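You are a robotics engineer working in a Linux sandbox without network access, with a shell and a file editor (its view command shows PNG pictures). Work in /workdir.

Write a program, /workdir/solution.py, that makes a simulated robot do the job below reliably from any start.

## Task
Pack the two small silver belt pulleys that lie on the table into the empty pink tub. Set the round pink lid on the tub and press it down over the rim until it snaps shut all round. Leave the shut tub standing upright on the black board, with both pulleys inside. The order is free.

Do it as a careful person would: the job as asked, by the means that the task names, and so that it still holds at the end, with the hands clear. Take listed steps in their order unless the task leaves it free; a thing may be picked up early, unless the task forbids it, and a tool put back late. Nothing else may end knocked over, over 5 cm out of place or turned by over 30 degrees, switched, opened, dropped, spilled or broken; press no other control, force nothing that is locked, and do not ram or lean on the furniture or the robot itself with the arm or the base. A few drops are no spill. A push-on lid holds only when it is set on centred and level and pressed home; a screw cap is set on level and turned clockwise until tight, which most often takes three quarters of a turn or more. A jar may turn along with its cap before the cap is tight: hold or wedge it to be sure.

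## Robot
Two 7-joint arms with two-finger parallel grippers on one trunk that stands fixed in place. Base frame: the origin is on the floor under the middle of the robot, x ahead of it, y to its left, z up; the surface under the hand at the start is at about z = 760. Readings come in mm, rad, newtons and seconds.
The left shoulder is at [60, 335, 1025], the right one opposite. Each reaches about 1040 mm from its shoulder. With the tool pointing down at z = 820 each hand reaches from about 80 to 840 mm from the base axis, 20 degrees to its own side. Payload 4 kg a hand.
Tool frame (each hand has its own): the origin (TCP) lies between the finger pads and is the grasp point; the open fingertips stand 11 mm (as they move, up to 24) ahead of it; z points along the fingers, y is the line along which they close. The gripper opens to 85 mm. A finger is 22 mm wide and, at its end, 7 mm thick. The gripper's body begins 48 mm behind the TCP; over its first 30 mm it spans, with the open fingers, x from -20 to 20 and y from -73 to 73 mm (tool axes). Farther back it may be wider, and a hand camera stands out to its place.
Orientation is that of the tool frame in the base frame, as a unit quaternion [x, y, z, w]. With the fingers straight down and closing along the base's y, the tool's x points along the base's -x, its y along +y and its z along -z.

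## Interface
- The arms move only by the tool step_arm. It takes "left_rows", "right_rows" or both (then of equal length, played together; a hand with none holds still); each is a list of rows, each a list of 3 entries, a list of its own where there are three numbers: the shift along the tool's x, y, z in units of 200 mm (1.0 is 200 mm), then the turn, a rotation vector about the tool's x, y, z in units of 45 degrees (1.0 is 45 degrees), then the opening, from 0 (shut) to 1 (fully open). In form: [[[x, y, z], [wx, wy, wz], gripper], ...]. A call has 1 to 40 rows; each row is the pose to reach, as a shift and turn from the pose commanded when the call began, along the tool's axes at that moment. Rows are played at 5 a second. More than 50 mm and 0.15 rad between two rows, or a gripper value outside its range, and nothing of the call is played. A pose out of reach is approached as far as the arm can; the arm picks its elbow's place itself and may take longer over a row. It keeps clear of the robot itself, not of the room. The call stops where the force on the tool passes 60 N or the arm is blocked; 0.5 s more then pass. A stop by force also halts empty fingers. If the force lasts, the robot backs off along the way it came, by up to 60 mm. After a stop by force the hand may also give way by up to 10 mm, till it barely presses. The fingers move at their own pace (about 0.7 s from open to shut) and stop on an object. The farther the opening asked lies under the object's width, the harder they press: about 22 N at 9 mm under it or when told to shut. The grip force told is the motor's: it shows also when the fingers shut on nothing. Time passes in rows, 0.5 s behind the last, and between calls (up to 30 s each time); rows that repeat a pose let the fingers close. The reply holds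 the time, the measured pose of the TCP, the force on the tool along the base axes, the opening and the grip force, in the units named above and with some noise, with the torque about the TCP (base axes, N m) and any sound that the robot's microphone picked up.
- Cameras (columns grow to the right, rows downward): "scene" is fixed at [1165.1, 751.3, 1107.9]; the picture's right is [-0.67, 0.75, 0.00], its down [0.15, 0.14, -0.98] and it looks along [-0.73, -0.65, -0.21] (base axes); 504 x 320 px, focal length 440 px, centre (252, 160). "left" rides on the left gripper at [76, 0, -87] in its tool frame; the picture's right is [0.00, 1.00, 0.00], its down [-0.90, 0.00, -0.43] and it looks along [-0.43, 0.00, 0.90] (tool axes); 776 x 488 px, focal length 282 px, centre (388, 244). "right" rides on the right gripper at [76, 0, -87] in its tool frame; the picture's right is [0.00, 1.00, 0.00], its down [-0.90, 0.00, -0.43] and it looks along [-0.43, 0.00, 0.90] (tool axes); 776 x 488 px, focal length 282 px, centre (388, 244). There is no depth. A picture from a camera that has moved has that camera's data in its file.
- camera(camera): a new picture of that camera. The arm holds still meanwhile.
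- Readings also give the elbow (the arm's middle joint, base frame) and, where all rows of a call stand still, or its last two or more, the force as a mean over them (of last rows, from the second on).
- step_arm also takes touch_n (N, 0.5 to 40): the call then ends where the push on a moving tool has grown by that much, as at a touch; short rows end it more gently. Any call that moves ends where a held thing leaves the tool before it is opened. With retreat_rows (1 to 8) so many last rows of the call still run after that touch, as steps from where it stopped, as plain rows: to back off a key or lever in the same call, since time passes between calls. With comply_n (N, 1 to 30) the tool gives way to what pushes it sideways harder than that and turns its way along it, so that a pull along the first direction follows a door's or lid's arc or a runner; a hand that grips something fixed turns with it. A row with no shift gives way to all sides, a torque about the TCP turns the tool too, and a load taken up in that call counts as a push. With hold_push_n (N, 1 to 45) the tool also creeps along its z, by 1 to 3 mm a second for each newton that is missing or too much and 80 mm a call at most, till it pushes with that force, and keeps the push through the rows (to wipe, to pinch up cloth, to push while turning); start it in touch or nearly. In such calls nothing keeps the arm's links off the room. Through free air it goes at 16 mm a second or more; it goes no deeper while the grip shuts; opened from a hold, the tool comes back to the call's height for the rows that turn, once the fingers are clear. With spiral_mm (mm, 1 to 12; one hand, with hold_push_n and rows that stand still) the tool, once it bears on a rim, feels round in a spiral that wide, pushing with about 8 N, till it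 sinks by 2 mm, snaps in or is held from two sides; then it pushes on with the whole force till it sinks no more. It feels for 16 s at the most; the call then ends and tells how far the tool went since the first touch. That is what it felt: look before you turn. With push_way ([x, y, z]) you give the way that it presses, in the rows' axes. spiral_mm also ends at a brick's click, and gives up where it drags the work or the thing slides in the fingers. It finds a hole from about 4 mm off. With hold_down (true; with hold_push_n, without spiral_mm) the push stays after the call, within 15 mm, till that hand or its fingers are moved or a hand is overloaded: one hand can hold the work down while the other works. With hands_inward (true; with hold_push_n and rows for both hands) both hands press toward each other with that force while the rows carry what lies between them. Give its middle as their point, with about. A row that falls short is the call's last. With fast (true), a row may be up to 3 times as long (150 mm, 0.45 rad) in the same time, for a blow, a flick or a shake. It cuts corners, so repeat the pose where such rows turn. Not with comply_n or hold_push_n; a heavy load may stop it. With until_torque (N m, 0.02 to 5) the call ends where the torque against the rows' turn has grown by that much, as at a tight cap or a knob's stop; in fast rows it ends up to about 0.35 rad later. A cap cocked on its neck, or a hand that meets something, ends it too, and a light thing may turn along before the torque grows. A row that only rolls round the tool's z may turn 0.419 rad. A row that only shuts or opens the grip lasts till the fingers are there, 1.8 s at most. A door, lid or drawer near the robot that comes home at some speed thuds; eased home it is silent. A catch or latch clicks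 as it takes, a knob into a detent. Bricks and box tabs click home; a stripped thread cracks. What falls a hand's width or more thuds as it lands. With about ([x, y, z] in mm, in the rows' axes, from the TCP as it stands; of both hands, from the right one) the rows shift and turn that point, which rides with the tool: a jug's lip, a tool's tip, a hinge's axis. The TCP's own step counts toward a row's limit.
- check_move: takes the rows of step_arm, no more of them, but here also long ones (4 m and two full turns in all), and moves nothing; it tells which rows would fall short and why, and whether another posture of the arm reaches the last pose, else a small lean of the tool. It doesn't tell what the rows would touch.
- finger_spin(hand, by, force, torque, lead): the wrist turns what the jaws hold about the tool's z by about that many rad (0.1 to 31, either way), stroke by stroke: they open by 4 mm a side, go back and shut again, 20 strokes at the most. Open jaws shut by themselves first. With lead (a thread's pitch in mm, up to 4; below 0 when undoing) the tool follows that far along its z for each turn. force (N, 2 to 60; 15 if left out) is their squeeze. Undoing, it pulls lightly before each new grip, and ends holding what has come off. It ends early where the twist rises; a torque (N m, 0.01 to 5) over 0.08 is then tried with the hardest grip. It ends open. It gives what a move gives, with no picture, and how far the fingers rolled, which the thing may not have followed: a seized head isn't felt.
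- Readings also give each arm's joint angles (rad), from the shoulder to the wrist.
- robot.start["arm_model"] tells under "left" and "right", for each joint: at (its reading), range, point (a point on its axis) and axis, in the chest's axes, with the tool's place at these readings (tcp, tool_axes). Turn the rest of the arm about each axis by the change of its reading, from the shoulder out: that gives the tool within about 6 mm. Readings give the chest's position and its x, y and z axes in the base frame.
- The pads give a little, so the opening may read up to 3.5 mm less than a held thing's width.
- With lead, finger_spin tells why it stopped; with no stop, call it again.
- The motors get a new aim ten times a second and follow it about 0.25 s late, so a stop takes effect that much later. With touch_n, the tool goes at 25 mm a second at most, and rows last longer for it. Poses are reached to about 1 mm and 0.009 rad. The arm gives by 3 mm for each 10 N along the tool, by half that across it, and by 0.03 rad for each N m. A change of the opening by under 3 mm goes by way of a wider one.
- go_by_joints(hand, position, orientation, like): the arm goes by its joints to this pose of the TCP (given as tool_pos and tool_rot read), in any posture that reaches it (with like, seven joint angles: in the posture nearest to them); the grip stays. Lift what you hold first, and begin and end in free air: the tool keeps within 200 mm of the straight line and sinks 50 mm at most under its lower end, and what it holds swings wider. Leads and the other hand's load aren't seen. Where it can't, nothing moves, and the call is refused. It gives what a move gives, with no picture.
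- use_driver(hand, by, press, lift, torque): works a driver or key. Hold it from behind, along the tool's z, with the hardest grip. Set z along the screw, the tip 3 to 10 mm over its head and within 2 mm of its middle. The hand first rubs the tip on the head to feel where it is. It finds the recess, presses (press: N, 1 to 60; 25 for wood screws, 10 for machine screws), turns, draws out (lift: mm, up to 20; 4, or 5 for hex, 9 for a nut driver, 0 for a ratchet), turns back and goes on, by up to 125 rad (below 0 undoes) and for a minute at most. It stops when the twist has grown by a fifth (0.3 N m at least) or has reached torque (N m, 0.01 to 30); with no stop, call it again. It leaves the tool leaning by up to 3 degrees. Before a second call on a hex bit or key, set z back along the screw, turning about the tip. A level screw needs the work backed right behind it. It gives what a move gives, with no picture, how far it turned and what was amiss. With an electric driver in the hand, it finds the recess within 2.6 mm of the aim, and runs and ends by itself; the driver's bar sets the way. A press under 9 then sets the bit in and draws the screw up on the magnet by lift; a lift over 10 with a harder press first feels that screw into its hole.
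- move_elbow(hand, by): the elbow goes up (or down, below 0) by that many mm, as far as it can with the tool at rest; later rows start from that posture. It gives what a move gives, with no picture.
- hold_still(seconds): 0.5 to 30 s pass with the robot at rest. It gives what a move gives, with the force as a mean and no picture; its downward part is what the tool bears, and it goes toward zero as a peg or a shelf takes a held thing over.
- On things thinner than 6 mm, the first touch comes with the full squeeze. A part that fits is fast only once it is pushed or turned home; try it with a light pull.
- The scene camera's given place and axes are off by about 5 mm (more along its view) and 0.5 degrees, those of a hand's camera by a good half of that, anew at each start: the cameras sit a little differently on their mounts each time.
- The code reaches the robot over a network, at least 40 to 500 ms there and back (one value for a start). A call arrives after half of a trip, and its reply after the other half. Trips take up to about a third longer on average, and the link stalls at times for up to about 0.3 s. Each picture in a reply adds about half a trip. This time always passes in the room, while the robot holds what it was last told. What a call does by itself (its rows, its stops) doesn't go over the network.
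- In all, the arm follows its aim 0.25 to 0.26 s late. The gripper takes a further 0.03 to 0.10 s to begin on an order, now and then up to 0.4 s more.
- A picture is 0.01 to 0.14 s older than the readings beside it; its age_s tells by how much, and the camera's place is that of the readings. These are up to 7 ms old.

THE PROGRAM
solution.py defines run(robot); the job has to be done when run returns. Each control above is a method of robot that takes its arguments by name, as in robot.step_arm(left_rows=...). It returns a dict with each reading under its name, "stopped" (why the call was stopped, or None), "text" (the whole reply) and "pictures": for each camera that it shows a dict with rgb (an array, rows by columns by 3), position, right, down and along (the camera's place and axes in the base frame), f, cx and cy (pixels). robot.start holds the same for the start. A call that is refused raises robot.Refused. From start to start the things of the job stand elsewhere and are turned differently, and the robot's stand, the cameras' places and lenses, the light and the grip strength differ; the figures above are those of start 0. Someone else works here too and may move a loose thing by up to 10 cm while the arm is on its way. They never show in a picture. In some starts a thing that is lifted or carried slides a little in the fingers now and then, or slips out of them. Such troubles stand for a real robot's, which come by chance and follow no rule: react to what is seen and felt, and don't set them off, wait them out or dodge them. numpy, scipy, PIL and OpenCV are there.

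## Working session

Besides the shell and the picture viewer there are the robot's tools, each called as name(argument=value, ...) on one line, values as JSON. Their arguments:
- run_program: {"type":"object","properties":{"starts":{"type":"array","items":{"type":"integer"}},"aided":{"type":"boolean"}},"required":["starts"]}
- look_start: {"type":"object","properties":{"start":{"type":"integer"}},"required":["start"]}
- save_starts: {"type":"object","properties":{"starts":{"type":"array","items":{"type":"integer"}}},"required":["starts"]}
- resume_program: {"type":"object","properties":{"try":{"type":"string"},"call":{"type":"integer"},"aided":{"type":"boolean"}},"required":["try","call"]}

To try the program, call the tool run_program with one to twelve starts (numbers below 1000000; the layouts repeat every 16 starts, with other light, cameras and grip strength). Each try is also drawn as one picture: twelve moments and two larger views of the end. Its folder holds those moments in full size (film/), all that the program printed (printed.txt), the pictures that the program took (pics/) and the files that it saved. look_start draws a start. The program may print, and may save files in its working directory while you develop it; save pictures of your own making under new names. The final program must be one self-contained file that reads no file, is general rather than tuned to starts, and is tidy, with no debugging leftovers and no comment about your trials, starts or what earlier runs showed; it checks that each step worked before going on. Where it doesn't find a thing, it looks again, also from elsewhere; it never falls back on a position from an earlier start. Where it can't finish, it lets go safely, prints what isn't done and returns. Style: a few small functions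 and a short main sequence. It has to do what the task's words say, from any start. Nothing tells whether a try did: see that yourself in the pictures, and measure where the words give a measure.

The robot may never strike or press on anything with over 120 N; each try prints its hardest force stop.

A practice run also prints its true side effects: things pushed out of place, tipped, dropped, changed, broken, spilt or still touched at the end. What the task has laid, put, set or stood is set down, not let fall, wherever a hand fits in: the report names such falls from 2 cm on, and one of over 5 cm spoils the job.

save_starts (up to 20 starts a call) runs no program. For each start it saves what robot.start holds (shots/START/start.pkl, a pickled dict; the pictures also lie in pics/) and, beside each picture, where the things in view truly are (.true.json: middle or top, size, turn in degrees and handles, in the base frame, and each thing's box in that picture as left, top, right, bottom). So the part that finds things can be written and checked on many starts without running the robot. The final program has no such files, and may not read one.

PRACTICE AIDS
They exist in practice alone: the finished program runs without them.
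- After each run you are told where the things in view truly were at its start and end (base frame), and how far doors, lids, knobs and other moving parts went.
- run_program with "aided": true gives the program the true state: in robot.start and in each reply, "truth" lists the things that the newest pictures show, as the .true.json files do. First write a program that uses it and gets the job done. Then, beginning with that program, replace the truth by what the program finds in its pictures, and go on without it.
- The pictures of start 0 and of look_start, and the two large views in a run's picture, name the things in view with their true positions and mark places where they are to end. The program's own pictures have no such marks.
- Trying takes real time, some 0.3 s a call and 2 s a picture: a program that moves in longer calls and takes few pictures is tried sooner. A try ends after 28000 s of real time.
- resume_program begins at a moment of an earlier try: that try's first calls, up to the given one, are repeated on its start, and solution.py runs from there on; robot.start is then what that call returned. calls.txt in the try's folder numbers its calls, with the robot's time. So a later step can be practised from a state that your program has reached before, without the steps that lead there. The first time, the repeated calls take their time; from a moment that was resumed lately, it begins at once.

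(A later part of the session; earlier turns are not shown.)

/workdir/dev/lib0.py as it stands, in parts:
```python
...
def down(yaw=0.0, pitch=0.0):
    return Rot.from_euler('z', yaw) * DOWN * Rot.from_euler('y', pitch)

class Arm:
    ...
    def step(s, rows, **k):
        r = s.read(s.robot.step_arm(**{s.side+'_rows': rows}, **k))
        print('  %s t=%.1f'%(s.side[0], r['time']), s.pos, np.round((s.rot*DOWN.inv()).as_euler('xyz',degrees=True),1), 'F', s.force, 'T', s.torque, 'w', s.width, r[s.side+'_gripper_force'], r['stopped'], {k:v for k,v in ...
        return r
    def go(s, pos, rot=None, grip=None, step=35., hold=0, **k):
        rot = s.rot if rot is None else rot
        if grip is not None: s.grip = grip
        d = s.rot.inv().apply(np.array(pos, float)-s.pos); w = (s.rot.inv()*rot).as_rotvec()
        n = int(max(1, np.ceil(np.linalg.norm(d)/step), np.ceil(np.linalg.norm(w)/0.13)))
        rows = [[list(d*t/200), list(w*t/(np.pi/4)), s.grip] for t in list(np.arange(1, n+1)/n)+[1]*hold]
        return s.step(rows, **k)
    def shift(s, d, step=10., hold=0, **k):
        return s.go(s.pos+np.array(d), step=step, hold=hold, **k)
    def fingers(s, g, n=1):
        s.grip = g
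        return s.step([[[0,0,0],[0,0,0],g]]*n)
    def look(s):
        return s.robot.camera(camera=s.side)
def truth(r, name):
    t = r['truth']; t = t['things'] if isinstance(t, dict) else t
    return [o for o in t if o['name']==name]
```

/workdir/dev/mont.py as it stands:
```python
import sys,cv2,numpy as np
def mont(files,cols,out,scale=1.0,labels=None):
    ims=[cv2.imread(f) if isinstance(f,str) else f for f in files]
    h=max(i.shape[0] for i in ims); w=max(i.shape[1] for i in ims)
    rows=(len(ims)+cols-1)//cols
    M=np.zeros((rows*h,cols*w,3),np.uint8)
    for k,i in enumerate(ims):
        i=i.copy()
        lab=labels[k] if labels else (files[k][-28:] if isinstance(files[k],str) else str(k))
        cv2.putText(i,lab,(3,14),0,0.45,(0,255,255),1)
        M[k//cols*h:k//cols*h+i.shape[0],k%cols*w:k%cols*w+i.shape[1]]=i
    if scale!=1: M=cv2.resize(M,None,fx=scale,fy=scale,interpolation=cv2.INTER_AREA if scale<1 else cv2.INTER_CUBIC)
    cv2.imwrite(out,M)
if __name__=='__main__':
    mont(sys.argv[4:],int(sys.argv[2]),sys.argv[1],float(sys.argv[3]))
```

View /workdir/dev/m1.png

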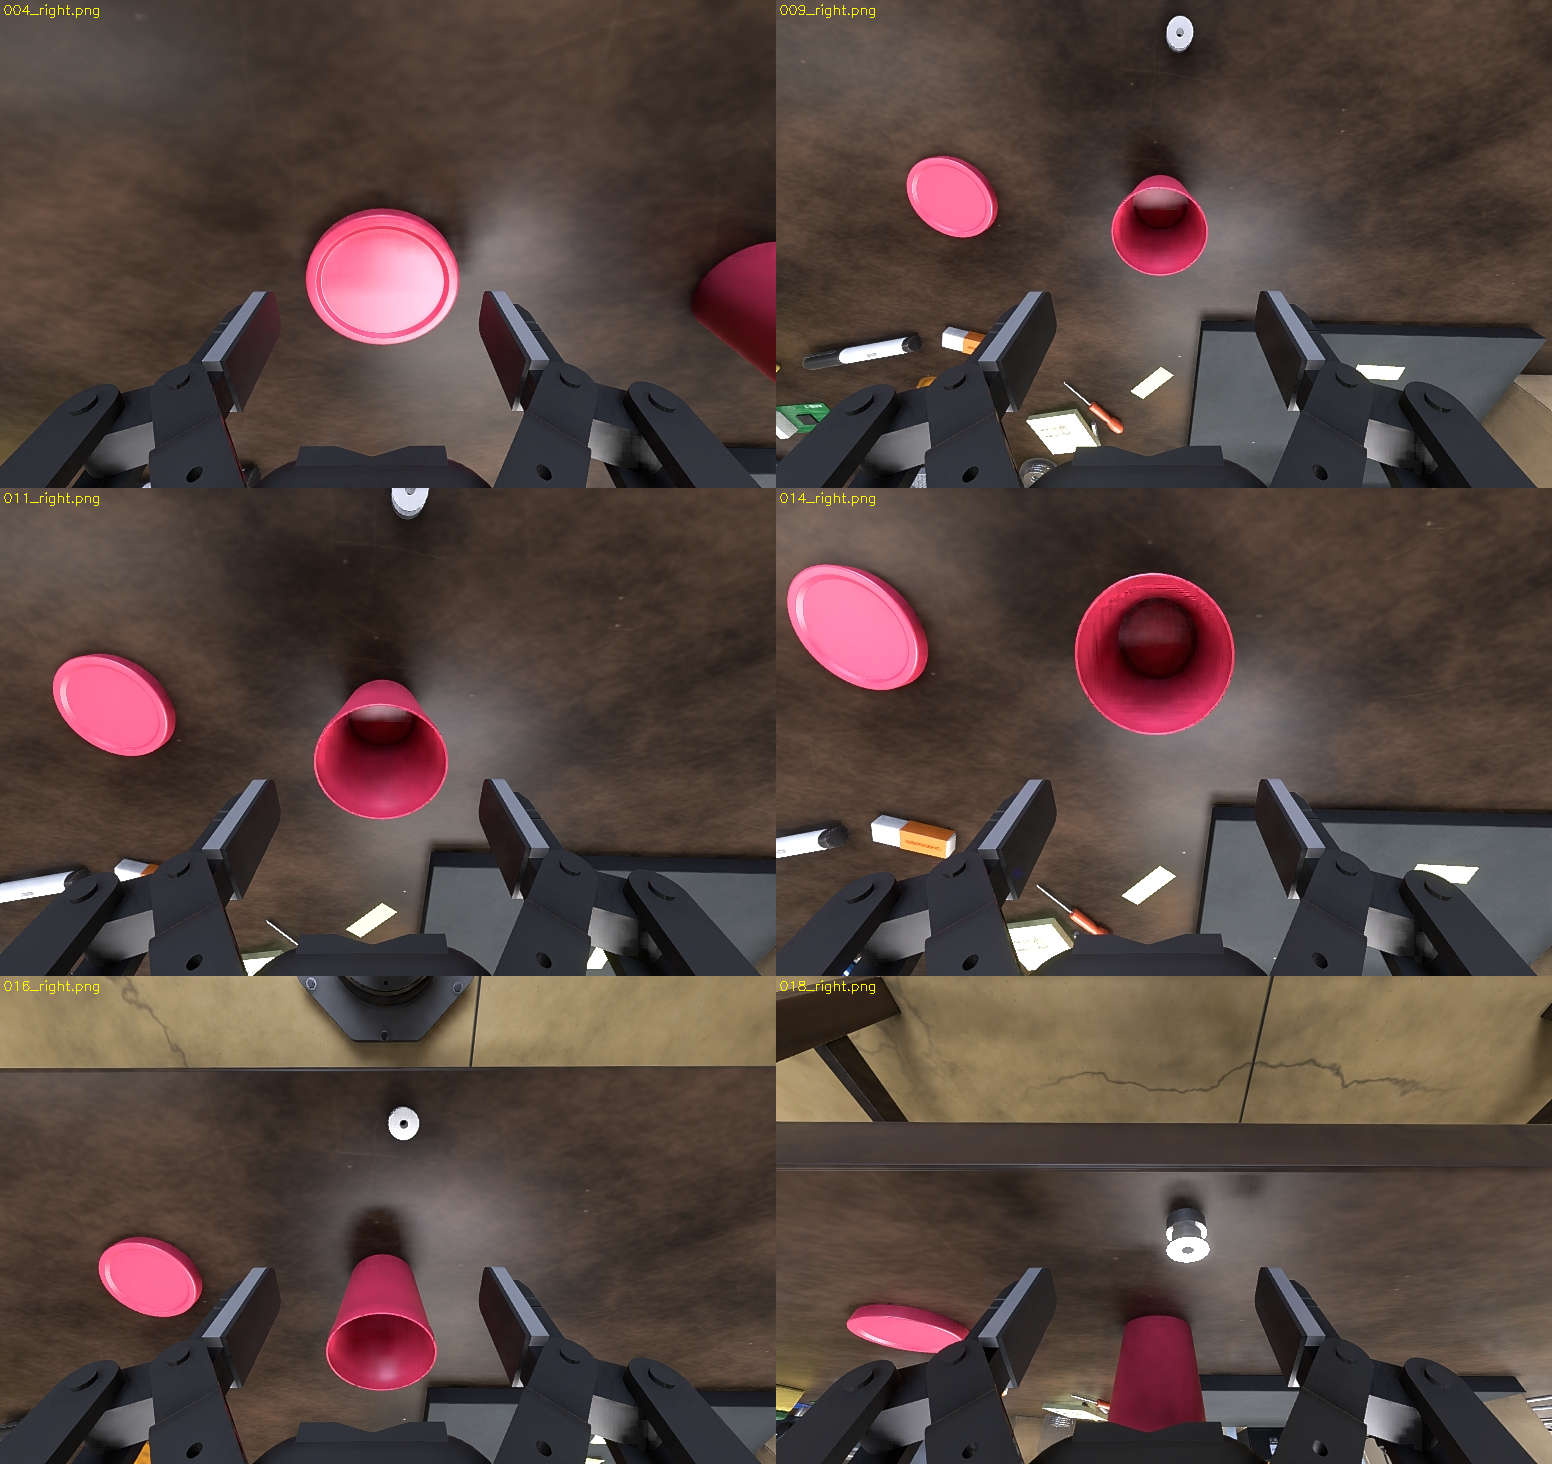

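View /workdir/dev/m2.png

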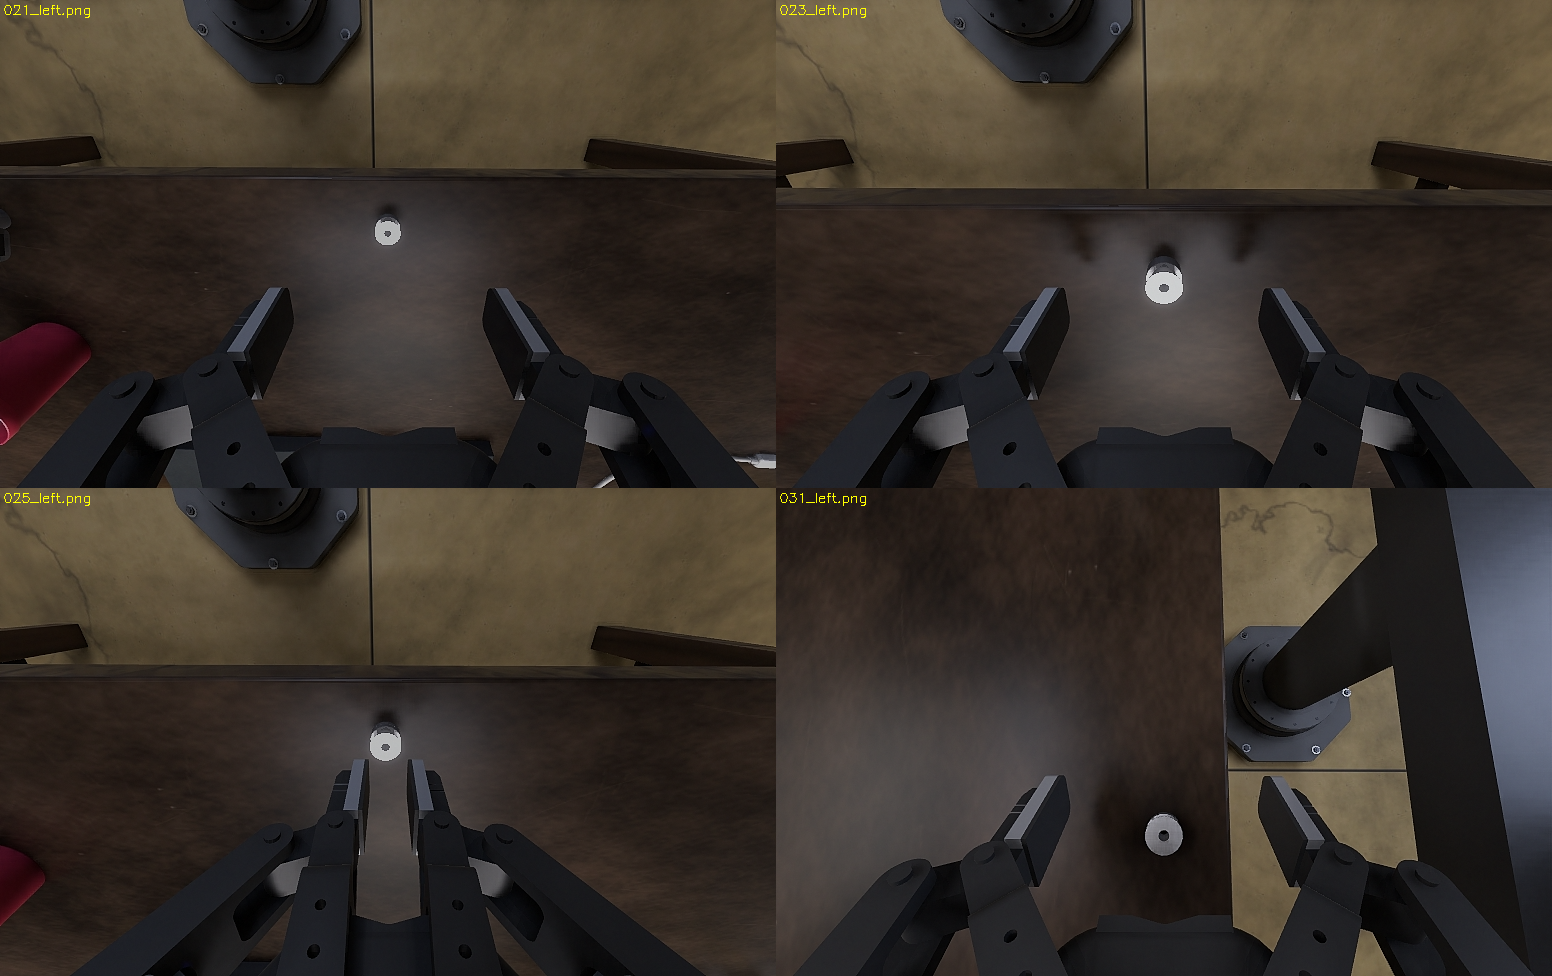

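```bash
cd /workdir; sed -i "s/{k:v for k,v in r.items() if 'sound' in k})/[l for l in r['text'].split('\\\\n') if not l.startswith(('time','left','right','chest'))])/" dev/lib0.py; grep -n "print" dev/lib0.py; cat >> dev/lib0.py <<'E'
def tip(w): return 11+np.sqrt(57.5**2-(w/2-5.7)**2)-44
def where(robot, name, cam='right'):
    r = robot.camera(camera=cam); o = truth(r, name); print(name, [(x['centre'],x['tilt'],x['foot_top_z']) for x in o]); return [np.array(x['centre']) for x in o]
E
cat > dev/e2.py <<'E'
def run(robot):
    L, R = Arm(robot,'left'), Arm(robot,'right')
    pul = sorted([np.array(o['centre']) for o in truth(robot.start,'belt pulley')], key=lambda p:p[1])
    tub = np.array(truth(robot.start,'pink tub')[0]['centre'])
    R.go([400,-300,1000], down())
    for p, zt in zip(pul, (765, 769)):
        L.go([p[0],p[1],900], down(), grip=45/85)
        p = min(where(robot,'belt pulley','left'), key=lambda q:np.linalg.norm(q-p))
        L.go([p[0],p[1],830], down())
        L.go([p[0],p[1],zt+tip(18)], down(), step=15)
        L.fingers(0); L.look()
        L.go([p[0],p[1],900], down())
        L.go([tub[0],tub[1],900], down())
        tub = where(robot,'pink tub','left')[0]; where(robot,'belt pulley','left')
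        L.go([tub[0],tub[1],840], down())
        L.go([tub[0],tub[1],790], down(), step=3, touch_n=2)
        where(robot,'belt pulley','left')
        L.shift([0,0,3])
        L.fingers(24/85)
        L.go([tub[0],tub[1],900], down())
        L.go([tub[0]+70,tub[1],900], down())
        where(robot,'belt pulley','left');  where(robot,'pink tub','left')
    L.go([400,300,1000], down(), grip=1)
    lid = where(robot,'pink tub lid')[0]
    R.go([lid[0],lid[1],830], down())
    lid = where(robot,'pink tub lid')[0]
    R.go([lid[0],lid[1],795], down())
    R.go([lid[0],lid[1],762+tip(74)], down(), step=10)
    R.fingers(0)
    R.go([lid[0],lid[1],880], down())
    R.go([tub[0],tub[1],880], down())
    tub = where(robot,'pink tub')[0]; lid = where(robot,'pink tub lid')[0]
    off = R.pos-lid
    R.go([tub[0]+off[0],tub[1]+off[1],856], down())
    R.go([tub[0]+off[0],tub[1]+off[1],856], down())
    R.shift([0,0,-25], step=1.5, touch_n=3)
    where(robot,'pink tub lid')
    for f in (8,15,25,40):
        R.step([[[0,0,0],[0,0,0],0]]*8, hold_push_n=f)
        where(robot,'pink tub lid')
    R.fingers(1)
    R.shift([0,0,50])
    where(robot,'pink tub lid'); where(robot,'pink tub')
E
cat dev/lib0.py dev/e2.py > solution.py
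```

```text
21:        print('  %s t=%.1f'%(s.side[0], r['time']), s.pos, np.round((s.rot*DOWN.inv()).as_euler('xyz',degrees=True),1), 'F', s.force, 'T', s.torque, 'w', s.width, r[s.side+'_gripper_force'], r['stopped'], [l for l in r['text'].split('\n') if not l.startswith(('time','left','right','chest'))])
```

run_program(starts=[0], aided=true)

```text
start 0: the program ran to its end; ended at 78 s after 66 calls; force stops 0; side effects: none; picture: runs/004_start0/film.png
truly, at the start (base frame, mm): belt pulley middle [361.0, 9.0, 768.0], turned 162.0 degrees; pink tub middle [486.0, -5.0, 796.0], turned -159.0 degrees; belt pulley middle [366.0, 298.0, 768.0], turned -169.0 degrees; black board middle [784.0, 223.0, 768.0], turned -92.0 degrees; pink tub lid middle [480.0, -190.0, 765.0], turned -90.0 degrees; eraser middle [650.0, -220.0, 766.0], turned -110.0 degrees; marker pen middle [660.0, -350.0, 769.0], turned -78.0 degrees
truly, at the end (base frame, mm): belt pulley middle [481.0, 6.0, 772.0], turned -144.0 degrees; pink tub middle [488.0, -5.0, 796.0], turned -158.0 degrees; belt pulley middle [494.0, -7.0, 772.0], turned -164.0 degrees; black board middle [784.0, 223.0, 768.0], turned -92.0 degrees; pink tub lid middle [488.0, -5.0, 831.0], turned -90.0 degrees; yellow sticky flag middle [724.0, -18.0, 760.0], turned 138.0 degrees; eraser middle [650.0, -220.0, 766.0], turned -110.0 degrees; small screwdriver middle [763.0, -94.0, 767.0], turned -53.0 degrees; yellow sticky flag middle [685.0, 248.0, 777.0], turned 85.0 degrees; yellow sticky flag middle [749.0, 231.0, 779.0], turned 178.0 degrees; sticky note pad middle [810.0, -140.0, 769.0], turned -70.0 degrees; marker pen middle [660.0, -350.0, 769.0], turned -78.0 degrees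; white block middle [785.0, 456.0, 883.0]
])]
  r t=49.8 [ 480.3 -190.1  829.8] [0. 0. 0.] F [ 0.4 -0.1 -0.7] T [ 0.03 -0.01 -0.01] w 85.4 0.0 None []
pink tub lid [([480.0, -190.0, 765.0], 0, [760.0, 769.0])]
  r t=51.1 [ 480.1 -188.9  795.6] [0. 0. 0.] F [-0.3  0.1 -0.4] T [-0.04  0.02  0.  ] w 85.4 0.1 None []
  r t=52.2 [ 478.6 -191.2  777.3] [ 0.   0.  -0.1] F [ 0.2 -0.3  0.1] T [0.04 0.01 0.  ] w 85.4 0.0 None []
  r t=53.8 [ 479.5 -190.5  777.3] [0. 0. 0.] F [-0.4  0.9  0.5] T [0.   0.02 0.02] w 74.4 21.7 None []
  r t=55.2 [ 479.9 -190.8  880.4] [0. 0. 0.] F [ 0.2 -0.1  0. ] T [0.01 0.   0.01] w 74.4 21.4 None []
  r t=57.1 [487.2  -5.3 878.2] [-0.1 -0.1 -0.1] F [ 0.4  1.1 -0.6] T [0.02 0.06 0.01] w 74.4 21.8 None []
pink tub [([486.0, -5.0, 796.0], 0, [760.0, 832.0])]
pink tub lid [([487.0, -5.0, 867.0], 0, [862.0, 871.0])]
  r t=58.7 [485.1  -5.2 856.6] [-0.1 -0.  -0.1] F [ 0.9  0.4 -0.5] T [-0.02  0.02 -0.01] w 74.4 21.7 None []
  r t=59.6 [486.7  -5.4 855.4] [ 0.   0.  -0.1] F [-0.4  0.3  0.5] T [ 0.01  0.02 -0.01] w 74.4 21.4 None []
  r t=62.4 [486.1  -5.  844.8] [0. 0. 0.] F [ 0.3  0.2 -0.2] T [ 0.02 -0.01 -0.01] w 74.4 21.7 stopped in row 10 (right hand): the force on the tool changed by as much as was asked; the commanded pose now lies on the row's line, as far along as the tool got ["stopped in row 10 (right hand): the force on the tool changed by as much as was asked; the commanded pose now lies on the row's line, as far along as the tool got"]
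pink tub lid [([487.0, -5.0, 832.0], 0, [828.0, 837.0])]
  r t=65.0 [486.8  -4.1 844.7] [ 0.  -0.2  0. ] F [-0.9  0.5  6.2] T [-0.02  0.02 -0.02] w 74.4 21.8 None []
pink tub lid [([487.0, -4.0, 832.0], 0, [827.0, 837.0])]
  r t=67.6 [487.3  -3.5 843.5] [ 0.  -0.3  0. ] F [-1.7 -1.7 14.5] T [-0.12  0.01 -0.02] w 74.4 22.3 None ['heard: snap']
pink tub lid [([488.0, -4.0, 831.0], 0, [826.0, 836.0])]
  r t=70.2 [488.9  -2.4 829.2] [ 0.3 -0.7 -0. ] F [-0.4 -0.9 17.5] T [-0.02  0.02 -0.02] w 74.1 21.6 None []
pink tub lid [([489.0, -2.0, 831.0], 0, [826.0, 836.0])]
  r t=72.8 [489.4  -2.2 802. ] [ 0.1 -1.1 -0. ] F [-6.1 -5.7 39.5] T [-0.26  0.05 -0.03] w 75.2 16.2 None []
pink tub lid [([489.0, -2.0, 831.0], 0, [826.0, 836.0])]
  r t=75.2 [490.3  -1.7 802.3] [ 0.1 -1.1 -0. ] F [ 0.2  0.  -0.5] T [ 0.01  0.01 -0.01] w 85.2 0.0 None []
  r t=76.9 [487.4  -5.5 828.8] [0.2 0.  0. ] F [0.2 0.5 0. ] T [ 0.01  0.   -0.02] w 85.2 0.0 None []
pink tub lid [([488.0, -5.0, 831.0], 0, [826.0, 836.0])]
pink tub [([488.0, -5.0, 796.0], 0, [760.0, 832.0])]
```

```bash
cd /workdir; head -45 runs/004_start0/printed.txt | cut -c1-170; cat runs/004_start0/calls.txt | tr '\n' ';'; ls runs/004_start0/pics | grep png | tr '\n' ' '
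```

```text
  r t=1.7 [ 400.  -300.1  999. ] [0.1 0.  0. ] F [-0.2  0.  -0.1] T [ 0.   -0.03  0.02] w 85.4 0.0 None []
  l t=4.2 [360.5   9.5 900.4] [0.1 0.  0. ] F [-0.1  0.2 -0.6] T [ 0.01 -0.01 -0.04] w 45.0 0.0 None []
belt pulley [([361.0, 9.0, 768.0], 0, [760.0, 776.0]), ([366.0, 298.0, 768.0], 0, [760.0, 776.0])]
  l t=5.8 [361.2   9.7 829.5] [ 0.   0.  -0.1] F [-0.6 -0.1 -0.2] T [-0.01 -0.01  0.02] w 45.0 0.0 None []
  l t=7.2 [360.7   8.  789.6] [0. 0. 0.] F [-1.4  0.1 -0.4] T [-0.02  0.01 -0.01] w 45.0 0.0 None []
  l t=8.5 [360.7   8.  789.6] [-0.1 -0.1  0. ] F [-0.5  0.   0.3] T [-0.01 -0.03  0.02] w 16.9 21.6 None []
  l t=10.5 [362.1   8.9 900.4] [-0.1 -0.1  0. ] F [-0.4  0.1 -0.2] T [-0.04 -0.01  0.  ] w 16.9 21.5 None []
  l t=12.0 [486.5  -5.1 898. ] [-0.   0.3 -0.1] F [-0.7 -0.2 -0.9] T [ 0.   -0.02 -0.04] w 16.9 21.9 None []
pink tub [([486.0, -5.0, 796.0], 0, [760.0, 832.0])]
belt pulley [([486.0, -5.0, 877.0], 0, [869.0, 885.0]), ([366.0, 298.0, 768.0], 0, [760.0, 776.0])]
  l t=13.7 [485.6  -4.  840.2] [ 0.1  0.2 -0.1] F [ 0.3 -0.3  0. ] T [ 0.04 -0.01  0.01] w 16.9 21.8 None []
  l t=16.5 [486.2  -5.1 815.1] [ 0.2 -0.   0.2] F [-0.9 -0.1  0.6] T [ 0.   -0.02 -0.01] w 16.9 21.9 stopped in row 11 (left hand): the force on the tool changed by as mu
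belt pulley [([486.0, -5.0, 794.0], 0, [786.0, 802.0]), ([366.0, 298.0, 768.0], 0, [760.0, 776.0])]
  l t=17.8 [485.9  -5.2 818.5] [ 0.2 -0.1  0.2] F [-0.2  0.2 -0.2] T [ 0.   -0.02 -0.02] w 16.9 21.6 None []
  l t=18.9 [486.   -5.2 818.5] [ 0.2 -0.1  0.2] F [ 0.5  0.3 -0.6] T [ 0.01 -0.03 -0.03] w 24.1 0.0 None []
  l t=20.4 [486.5  -4.5 900.4] [-0.1 -0.2  0.2] F [0. 0. 0.] T [ 0.04 -0.01 -0.01] w 24.1 0.0 None []
  l t=21.5 [556.   -5.9 898.9] [-0.   0.6 -0.3] F [0.7 0.  0.7] T [0.03 0.02 0.01] w 24.1 0.1 None []
belt pulley [([478.0, 6.0, 772.0], 90, [761.0, 784.0]), ([366.0, 298.0, 768.0], 0, [760.0, 776.0])]
pink tub [([486.0, -5.0, 796.0], 0, [760.0, 832.0])]
  l t=25.0 [363.3 297.3 898. ] [-0.2 -0.3  0.1] F [-0.5  0.1  0.1] T [ 0.02  0.   -0.02] w 45.3 0.2 None []
belt pulley [([478.0, 6.0, 772.0], 90, [761.0, 784.0]), ([366.0, 298.0, 768.0], 0, [760.0, 776.0])]
  l t=26.5 [366.6 298.  829.7] [-0.2 -0.1  0.1] F [-0.4 -1.3  0. ] T [0.02 0.01 0.01] w 45.1 0.0 None []
  l t=27.8 [365.5 298.7 794. ] [0.3 0.2 0.1] F [-0.6 -0.4 -0.4] T [-0.01  0.    0.  ] w 45.1 0.2 None []
  l t=29.1 [365.5 298.8 794.5] [0.3 0.1 0.1] F [-0.1  0.1  0.3] T [ 0.01 -0.02 -0.03] w 17.4 21.8 None []
  l t=30.9 [366.5 297.1 899.3] [0.2 0.1 0.1] F [-0.3 -0.3  0.3] T [-0.02  0.05 -0.04] w 17.4 22.3 None []
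  l t=33.6 [485.9  -5.  900. ] [ 0.  -0.2 -0.1] F [ 0.3 -0.1 -0.9] T [-0.01  0.04 -0.01] w 17.4 22.3 None []
pink tub [([486.0, -5.0, 796.0], 0, [760.0, 832.0])]
belt pulley [([478.0, 6.0, 772.0], 90, [761.0, 784.0]), ([486.0, -4.0, 874.0], 1, [866.0, 882.0])]
  l t=35.4 [485.5  -5.1 841.2] [-0.1 -0.2 -0.2] F [-0.1  0.   0.5] T [-0.01 -0.01 -0.02] w 17.4 21.7 None []
  l t=38.4 [485.   -4.5 815.3] [-0.1 -0.2 -0.2] F [-1.   0.5 -0.1] T [ 0.02  0.02 -0.01] w 17.4 21.8 stopped in row 11 (left hand): the force on the tool changed by as mu
belt pulley [([478.0, 6.0, 772.0], 90, [761.0, 784.0]), ([485.0, -5.0, 789.0], 1, [781.0, 797.0])]
  l t=39.6 [484.9  -4.5 819.1] [-0.1 -0.2 -0.2] F [-0.9 -0.4  0. ] T [0.02 0.03 0.01] w 17.4 21.8 None []
  l t=40.8 [484.9  -4.2 819.1] [-0.1  0.2 -0.3] F [-0.5 -0.5  0.2] T [-0.01  0.   -0.04] w 23.7 0.2 None []
  l t=42.2 [485.8  -5.8 899.3] [ 0.1 -0.1  0.2] F [-0.5 -0.2 -1. ] T [-0.02 -0.01  0.01] w 23.7 0.0 None []
  l t=43.5 [555.6  -4.5 899.2] [0.2 0.1 0.3] F [-0.4  0.2 -1. ] T [0.01 0.01 0.01] w 23.7 0.0 None []
belt pulley [([478.0, 7.0, 772.0], 90, [761.0, 784.0]), ([488.0, -12.0, 772.0], 90, [761.0, 784.0])]
pink tub [([486.0, -5.0, 796.0], 0, [760.0, 832.0])]
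  l t=47.3 [400.9 301.7 999.6] [-0.5 -0.  -0.3] F [-0.7  0.1  0.5] T [ 0.01 -0.01 -0.02] w 84.9 0.1 None []
pink tub lid [([480.0, -190.0, 765.0], 0, [760.0, 769.0])]
  r t=49.8 [ 480.3 -190.1  829.8] [0. 0. 0.] F [ 0.4 -0.1 -0.7] T [ 0.03 -0.01 -0.01] w 85.4 0.0 None []
pink tub lid [([480.0, -190.0, 765.0], 0, [760.0, 769.0])]
  r t=51.1 [ 480.1 -188.9  795.6] [0. 0. 0.] F [-0.3  0.1 -0.4] T [-0.04  0.02  0.  ] w 85.4 0.1 None []
  r t=52.2 [ 478.6 -191.2  777.3] [ 0.   0.  -0.1] F [ 0.2 -0.3  0.1] T [0.04 0.01 0.  ] w 85.4 0.0 None []
  r t=53.8 [ 479.5 -190.5  777.3] [0. 0. 0.] F [-0.4  0.9  0.5] T [0.   0.02 0.02] w 74.4 21.7 None []
  r t=55.2 [ 479.9 -190.8  880.4] [0. 0. 0.] F [ 0.2 -0.1  0. ] T [0.01 0.   0.01] w 74.4 21.4 None []
1 1.7 s step_arm;2 4.2 s step_arm;3 4.5 s camera;4 5.8 s step_arm;5 7.2 s step_arm;6 8.5 s step_arm;7 8.7 s camera;8 10.5 s step_arm;9 12.0 s step_arm;10 12.2 s camera;11 12.5 s camera;12 13.7 s step_arm;13 16.5 s step_arm;14 16.8 s camera;15 17.8 s step_arm;16 18.9 s step_arm;17 20.4 s step_arm;18 21.5 s step_arm;19 21.7 s camera;20 22.0 s camera;21 25.0 s step_arm;22 25.2 s camera;23 26.5 s step_arm;24 27.8 s step_arm;25 29.1 s step_arm;26 29.3 s camera;27 30.9 s step_arm;28 33.6 s step_arm;29 33.9 s camera;30 34.2 s camera;31 35.4 s step_arm;32 38.4 s step_arm;33 38.6 s camera;34 39.6 s step_arm;35 40.8 s step_arm;36 42.2 s step_arm;37 43.5 s step_arm;38 43.7 s camera;39 44.2 s camera;40 47.3 s step_arm;41 47.5 s camera;42 49.8 s step_arm;43 50.0 s camera;44 51.1 s step_arm;45 52.2 s step_arm;46 53.8 s step_arm;47 55.2 s step_arm;48 57.1 s step_arm;49 57.4 s camera;50 57.6 s camera;51 58.7 s step_arm;52 59.6 s step_arm;53 62.4 s step_arm;54 62.6 s camera;55 65.0 s step_arm;56 65.2 s camera;57 67.6 s step_arm;58 67.8 s camera;59 70.2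 s step_arm;60 70.4 s camera;61 72.8 s step_arm;62 73.0 s camera;63 75.2 s step_arm;64 76.9 s step_arm;65 77.1 s camera;66 77.4 s camera;000_left.png 000_right.png 000_scene.png 003_left.png 008_left.png 012_left.png 013_left.png 016_left.png 022_left.png 023_left.png 026_left.png 030_left.png 034_left.png 035_left.png 039_left.png 045_left.png 046_left.png 048_right.png 051_right.png 058_right.png 059_right.png 064_right.png 066_right.png 069_right.png 071_right.png 074_right.png 077_right.png 078_right.png 
```

View /workdir/runs/004_start0/film.png

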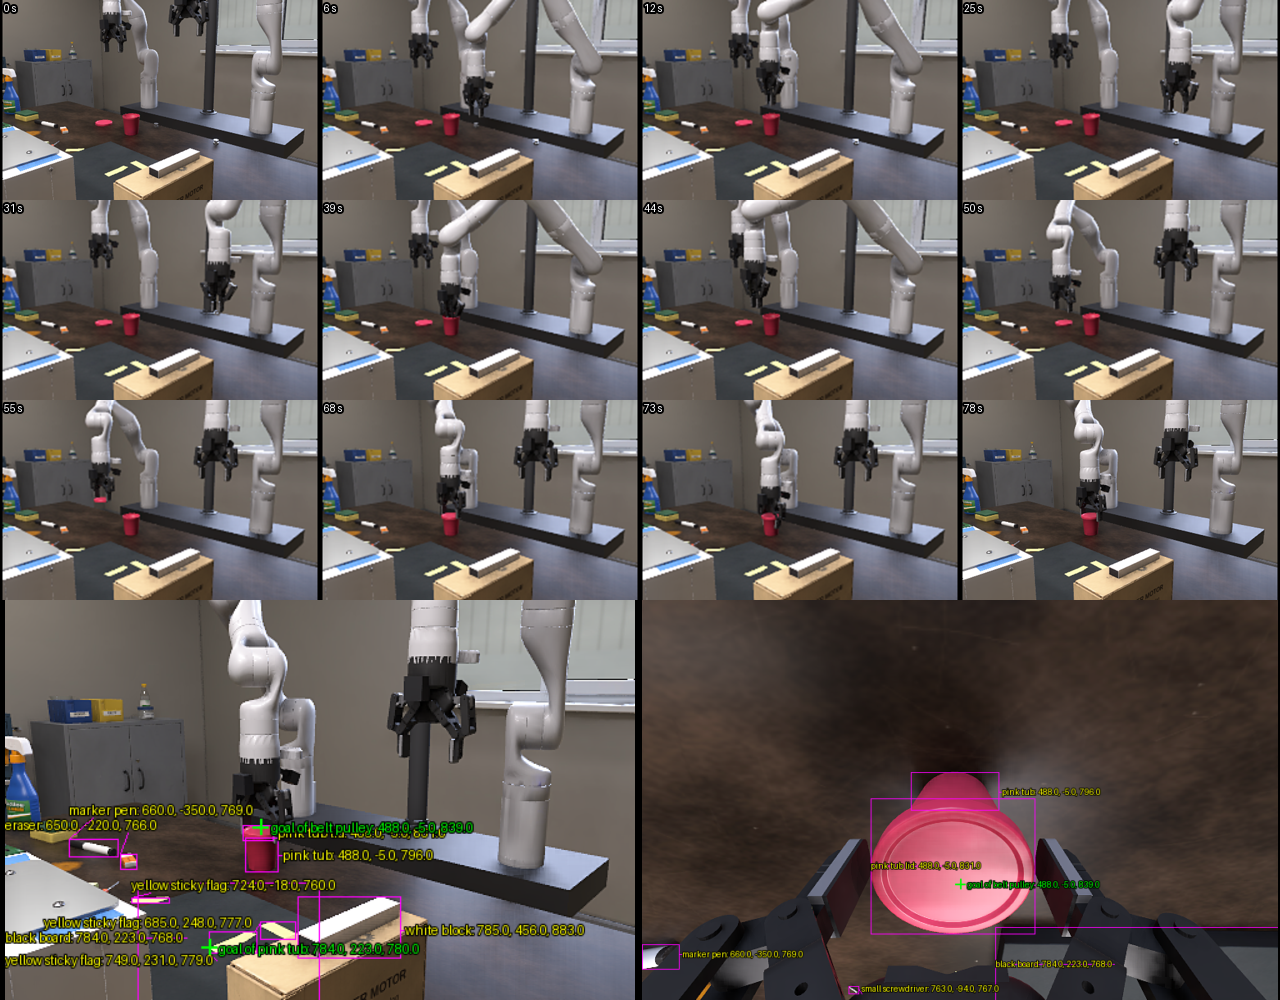

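```bash
cd /workdir; python3 -c "
import pickle
for i in range(16):
    s=pickle.load(open(f'shots/{i}/start.pkl','rb'))
    print(i,s['left_joint angles'],s['right_joint angles'], s['left_tool_rot'], s['right_tool_rot'], s['pictures']['left']['f'], s['pictures']['right']['f'], s['pictures']['left']['rgb'].shape)
"
cd runs/004_start0/pics; python3 ../../../dev/mont.py ../../../dev/m1.png 2 1 013_left.png 016_left.png 022_left.png 045_left.png 058_right.png 064_right.png
```

```text
0 [0.003, 0.169, -0.421, 1.396, 0.068, 1.59, 2.724] [-0.216, 0.29, -0.813, 1.513, 0.211, 1.429, 2.536] [0.0, 1.0, -0.001, 0.001] [0.0, 1.0, 0.0, 0.0] 281.8 281.8 (488, 776, 3)
1 [0.115, 0.033, -0.101, 1.513, 0.003, 1.593, 2.923] [0.042, 0.382, -0.661, 1.463, 0.236, 1.375, 2.428] [0.0, 1.0, 0.0, 0.0] [0.0, 1.0, 0.0, 0.0] 281.8 281.8 (488, 776, 3)
2 [2.409, -0.766, 1.417, 1.487, 0.77, 1.737, 2.25] [0.29, 0.386, -0.391, 1.347, 0.145, 1.436, 2.466] [0.0, 1.0, 0.0, 0.001] [0.0, 1.0, 0.0, 0.0] 281.8 281.8 (488, 776, 3)
3 [-0.838, 0.691, -1.517, 1.518, 0.689, 1.576, 2.484] [-0.119, 0.524, -0.766, 1.309, 0.356, 1.447, 2.52] [0.0, 1.0, 0.0, 0.0] [0.0, 1.0, 0.0, 0.0] 281.8 281.8 (488, 776, 3)
4 [-0.759, 0.567, -1.751, 1.504, 0.565, 1.723, 2.213] [-0.206, 0.496, -0.805, 1.368, 0.353, 1.424, 2.553] [0.0, 1.0, 0.0, 0.0] [0.0, 1.0, 0.0, 0.0] 281.8 281.8 (488, 776, 3)
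5 [-0.012, 0.23, -0.534, 1.368, 0.117, 1.573, 2.632] [-0.003, 0.318, -0.681, 1.244, 0.199, 1.644, 2.505] [0.0, 1.0, 0.0, 0.0] [0.0, 1.0, 0.0, 0.0] 281.8 281.8 (488, 776, 3)
6 [-0.37, 0.342, -1.086, 1.403, 0.302, 1.574, 2.452] [0.11, 0.33, -0.552, 1.3, 0.171, 1.559, 2.503] [0.0, 1.0, 0.0, 0.0] [0.0, 1.0, 0.0, 0.0] 281.8 281.8 (488, 776, 3)
7 [0.089, 0.094, -0.211, 1.447, 0.019, 1.604, 2.841] [-0.297, 0.513, -0.944, 1.36, 0.412, 1.473, 2.517] [0.0, 1.0, 0.0, 0.0] [0.0, 1.0, 0.0, 0.0] 281.8 281.8 (488, 776, 3)
8 [0.614, 0.447, 1.262, 1.375, -0.424, 1.618, -2.546] [0.698, 0.307, -0.084, 1.447, 0.026, 1.389, 2.36] [0.0, 1.0, 0.0, 0.0] [0.0, 1.0, 0.0, 0.0] 281.8 281.8 (488, 776, 3)
9 [-0.024, 0.131, -0.379, 1.564, 0.049, 1.456, 2.784] [0.038, 0.36, -0.649, 1.421, 0.216, 1.433, 2.456] [0.0, 1.0, 0.0, 0.001] [0.0, 1.0, 0.0, 0.0] 281.8 281.8 (488, 776, 3)
10 [-0.091, 0.143, -0.482, 1.398, 0.066, 1.618, 2.759] [0.592, 0.143, -0.051, 1.395, 0.007, 1.604, 2.499] [0.0, 1.0, 0.0, 0.0] [0.0, 1.0, 0.0, 0.0] 281.8 281.8 (488, 776, 3)
11 [0.731, 0.197, 0.065, 1.358, -0.012, 1.587, 2.473] [-0.897, 0.583, -1.593, 1.489, 0.585, 1.651, 2.494] [0.0, 1.0, 0.0, 0.0] [0.0, 1.0, 0.0, 0.0] 281.8 281.8 (488, 776, 3)
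12 [0.131, 0.398, -0.579, 1.435, 0.218, 1.374, 2.424] [-0.204, 0.225, -0.74, 1.335, 0.15, 1.639, 2.628] [0.0, 1.0, 0.0, 0.0] [0.0, 1.0, 0.0, 0.0] 281.8 281.8 (488, 776, 3)
13 [0.478, 0.384, 0.899, 1.37, -0.298, 1.525, -2.742] [0.695, 0.284, -0.073, 1.401, 0.021, 1.456, 2.374] [0.0, 1.0, 0.0, 0.001] [0.0, 1.0, 0.0, 0.0] 281.8 281.8 (488, 776, 3)
14 [-0.129, 0.243, -0.688, 1.354, 0.154, 1.597, 2.602] [-0.201, 0.274, -0.808, 1.384, 0.197, 1.566, 2.552] [0.0, 1.0, 0.0, 0.0] [0.0, 1.0, 0.0, 0.0] 281.8 281.8 (488, 776, 3)
15 [-0.028, 0.175, -0.457, 1.48, 0.077, 1.503, 2.714] [0.051, 0.326, -0.602, 1.367, 0.183, 1.504, 2.499] [0.0, 1.0, -0.001, 0.001] [0.0, 1.0, 0.0, 0.0] 281.8 281.8 (488, 776, 3)
```

View /workdir/dev/m1.png

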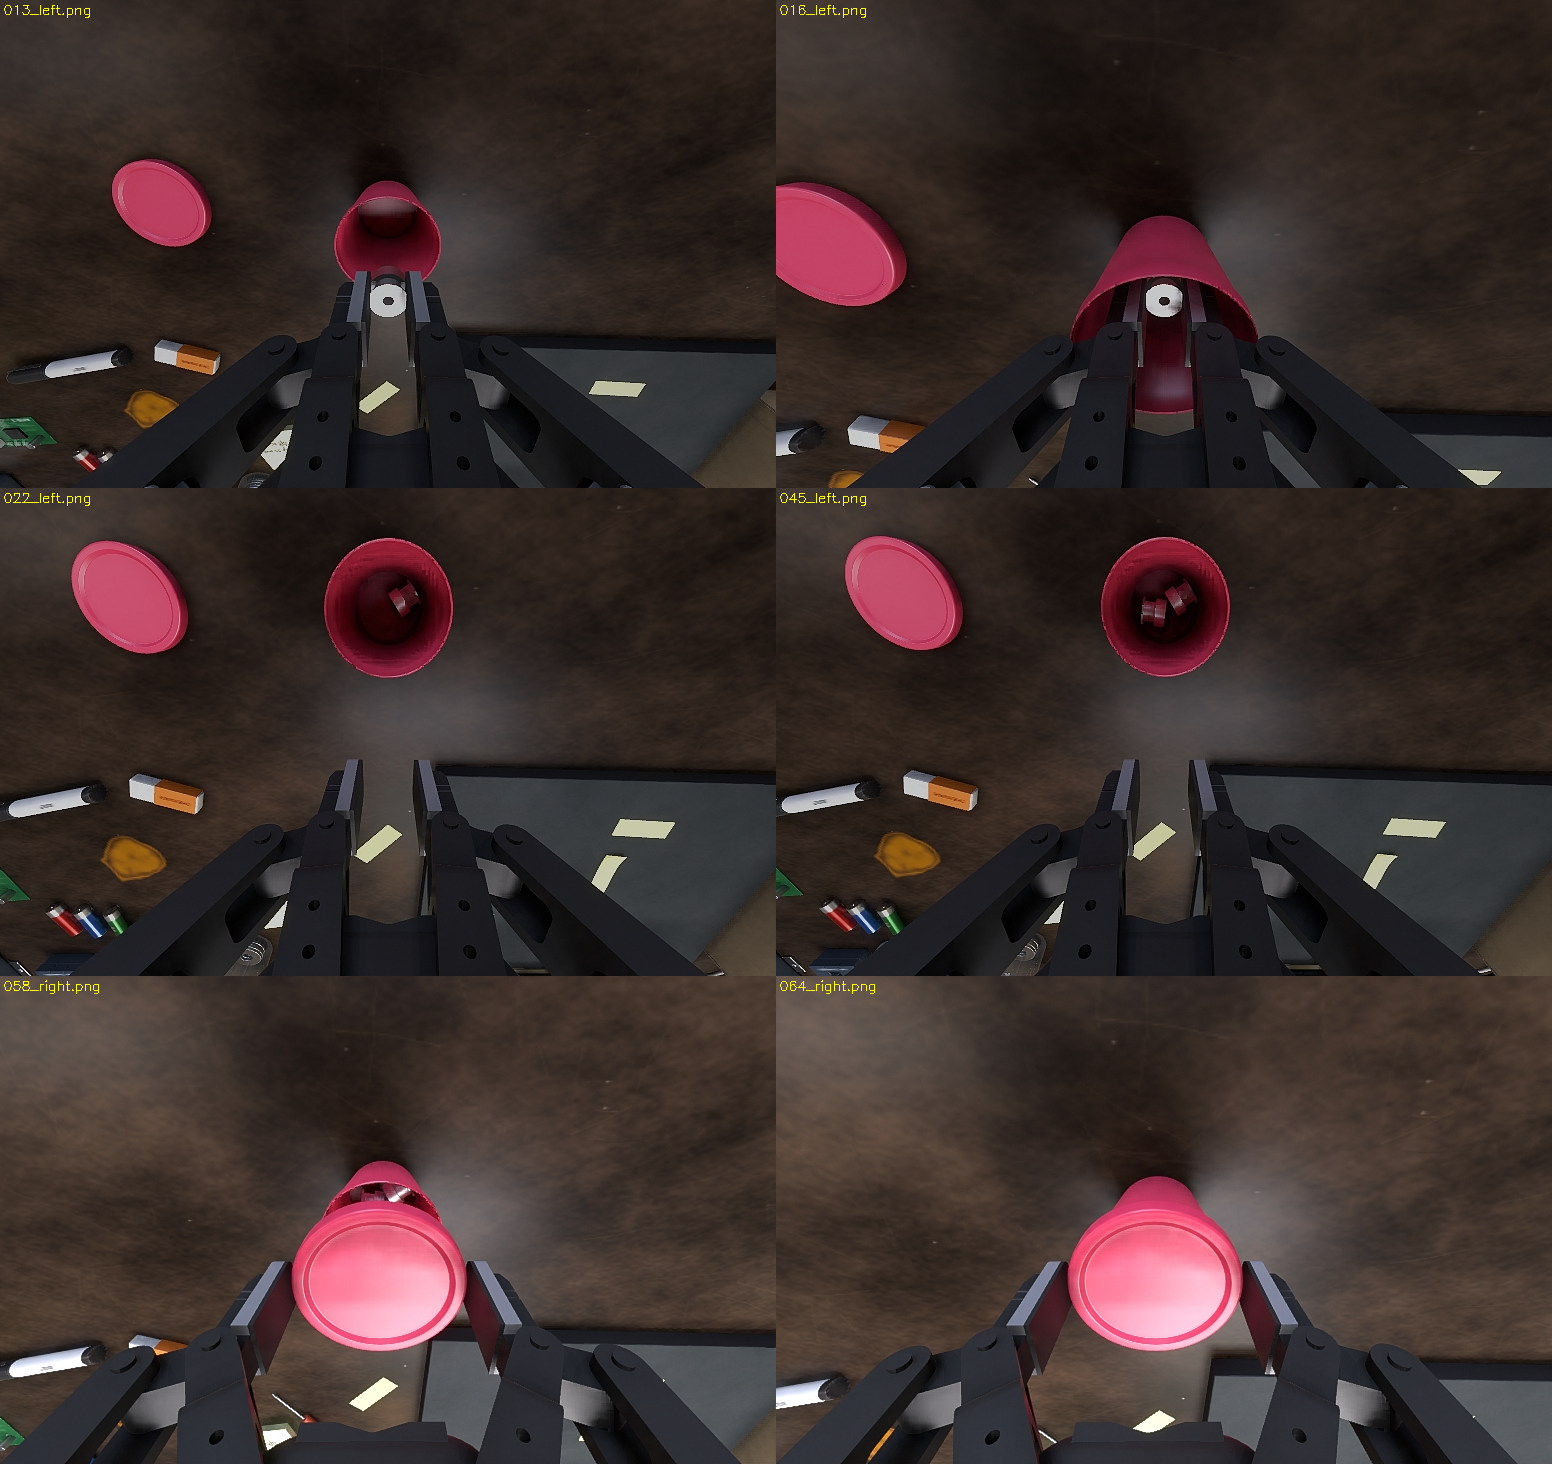

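```bash
cd /workdir; sed -i "s/r\['stopped'\], \[l for/(r['stopped'] or '')[:60], [l for/; s/'right','chest'))/'right','chest','stopped'))/" dev/lib0.py; cat > dev/e3.py <<'E'
def run(robot):
    R = Arm(robot,'right'); R.grip=0
    for dx,dy in ((6,0),(4,0),(3,0),(-2,0),(0,3),(0,-4)):
        tub = where(robot,'pink tub')[0]; lid = where(robot,'pink tub lid')[0]
        off = R.pos-lid
        print('== offset',dx,dy)
        R.go([tub[0]+off[0]+dx,tub[1]+off[1]+dy,856], down())
        R.shift([0,0,-25], step=1.0, touch_n=3)
        r=robot.camera(camera='scene'); print([(o['name'],o['centre'],o['tilt'],o['foot_top_z']) for o in r['truth'] if 'pink' in o['name']])
        R.shift([0,0,25])
    tub = where(robot,'pink tub')[0]; lid = where(robot,'pink tub lid')[0]
    off = R.pos-lid
    R.go([tub[0]+off[0]+3,tub[1]+off[1],856], down())
    R.shift([0,0,-25], step=1.0, touch_n=3)
    R.shift([0,0,-8], step=0.5, touch_n=8)
    where(robot,'pink tub lid'); where(robot,'pink tub')
    R.fingers(1); R.shift([0,0,50])
    where(robot,'pink tub lid'); tub=where(robot,'pink tub')[0]
    R.go([tub[0],tub[1],870], down(), grip=56/85)
    R.shift([0,0,-25], step=1.0, touch_n=3)
    R.shift([0,0,-15], step=1.0, touch_n=30)
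    where(robot,'pink tub lid')
    R.shift([0,0,25])
E
cat dev/lib0.py dev/e3.py > solution.py
```

```text
(no output)
```

resume_program(try="004_start0", call=50, aided=true)

```text
start 0: the program ran to its end; ended at 118 s after 52 calls; force stops 0; side effects: none; picture: runs/005_start0/film.png
truly, at the start (base frame, mm): belt pulley middle [361.0, 9.0, 768.0], turned 162.0 degrees; pink tub middle [486.0, -5.0, 796.0], turned -159.0 degrees; belt pulley middle [366.0, 298.0, 768.0], turned -169.0 degrees; black board middle [784.0, 223.0, 768.0], turned -92.0 degrees; pink tub lid middle [480.0, -190.0, 765.0], turned -90.0 degrees; eraser middle [650.0, -220.0, 766.0], turned -110.0 degrees; marker pen middle [660.0, -350.0, 769.0], turned -78.0 degrees
truly, at the end (base frame, mm): belt pulley middle [484.0, -4.0, 772.0], turned 147.0 degrees; pink tub middle [485.0, -4.0, 796.0], turned -159.0 degrees; belt pulley middle [482.0, -2.0, 788.0], turned -159.0 degrees; black board middle [784.0, 223.0, 768.0], turned -92.0 degrees; pink tub lid middle [489.0, -3.0, 835.0], turned -75.0 degrees; yellow sticky flag middle [724.0, -18.0, 760.0], turned 138.0 degrees; eraser middle [650.0, -220.0, 766.0], turned -110.0 degrees; small screwdriver middle [763.0, -94.0, 767.0], turned -53.0 degrees; yellow sticky flag middle [685.0, 248.0, 777.0], turned 85.0 degrees; yellow sticky flag middle [749.0, 231.0, 779.0], turned 178.0 degrees; sticky note pad middle [810.0, -140.0, 769.0], turned -70.0 degrees; marker pen middle [660.0, -350.0, 769.0], turned -78.0 degrees; white block middle [785.0, 456.0, 883.0]
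1] F [-0.5  0.3 -0.1] T [ 0.01 -0.01  0.01] w 73.9 21.1 stopped in row 10 (right hand): the force on the tool change []
[('pink tub', [485.0, -5.0, 796.0], 0, [760.0, 833.0]), ('pink tub lid', [486.0, -2.0, 837.0], 1, [832.0, 842.0])]
  r t=90.5 [485.5  -1.6 873. ] [0. 0. 0.] F [ 0.6 -0.2 -0.5] T [ 0.   -0.04 -0.04] w 73.7 20.6  []
pink tub [([485.0, -5.0, 796.0], 0, [760.0, 832.0])]
pink tub lid [([486.0, -2.0, 861.0], 1, [856.0, 867.0])]
== offset 0 -4
  r t=92.0 [484.5  -8.4 856.1] [ 0.   0.  -0.1] F [-0.1  0.   0.4] T [-0.02  0.02  0.  ] w 73.7 20.8  []
  r t=94.9 [484.4  -8.6 848.8] [ 0.   0.  -0.1] F [ 0.7 -0.3  1.5] T [ 0.05 -0.02  0.01] w 73.7 20.6 stopped in row 11 (right hand): the force on the tool change []
[('pink tub', [485.0, -5.0, 796.0], 0, [760.0, 833.0]), ('pink tub lid', [485.0, -9.0, 837.0], 1, [832.0, 842.0])]
  r t=96.5 [484.5  -9.8 874.5] [0. 0. 0.] F [-0.2  0.1  1.1] T [ 0.   -0.01  0.01] w 73.7 21.3  []
pink tub [([485.0, -5.0, 796.0], 0, [760.0, 832.0])]
pink tub lid [([485.0, -10.0, 863.0], 1, [857.0, 868.0])]
  r t=98.0 [487.4  -4.4 856.1] [0. 0. 0.] F [-1.   1.1  0.2] T [-0.01  0.02 -0.06] w 73.7 20.8  []
  r t=100.7 [487.4  -3.8 848.4] [0. 0. 0.] F [-0.5  0.1  1.5] T [-0.04  0.03  0.02] w 73.7 20.6 stopped in row 10 (right hand): the force on the tool change []
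  r t=103.8 [487.8  -3.7 848.3] [-0.1  0.   0. ] F [ 0.6 -0.5  2. ] T [-0.04 -0.02  0.04] w 73.7 20.8 stopped in row 12 (right hand): the force on the tool change []
pink tub lid [([488.0, -4.0, 837.0], 2, [830.0, 843.0])]
pink tub [([485.0, -5.0, 796.0], 0, [760.0, 833.0])]
  r t=105.6 [487.4  -3.7 847.7] [-0.1  0.   0. ] F [0.4 0.4 0.5] T [-0.04 -0.04  0.03] w 85.0 0.0  []
  r t=107.3 [486.6  -3.9 897.9] [-0.1  0.   0. ] F [ 0.1  0.7 -0.7] T [-0.01 -0.01  0.01] w 85.0 0.0  []
pink tub lid [([489.0, -4.0, 835.0], 8, [824.0, 845.0])]
pink tub [([485.0, -5.0, 796.0], 0, [760.0, 832.0])]
  r t=109.4 [484.9  -4.8 870. ] [-0.1  0.   0. ] F [ 0.  -0.4  0.6] T [-0.02  0.01  0.01] w 56.2 0.1  []
  r t=112.2 [486.5  -4.8 861. ] [-0.1  0.   0. ] F [-0.3 -0.2  0.4] T [0.   0.05 0.01] w 56.2 0.3 stopped in row 11 (right hand): the force on the tool change []
  r t=115.9 [487.2  -4.3 858.7] [-0.3 -0.3 -0.1] F [-1.6 -3.2 20.7] T [-0.28  0.27  0.01] w 60.6 8.0  []
pink tub lid [([490.0, -3.0, 835.0], 4, [828.0, 842.0])]
  r t=117.8 [485.9  -4.7 870.7] [-0.1  0.   0. ] F [ 0.3  0.  -0.1] T [ 0.01  0.03 -0.01] w 56.1 0.1 stopped in row 3 (right hand): the held thing left the tool; []
```

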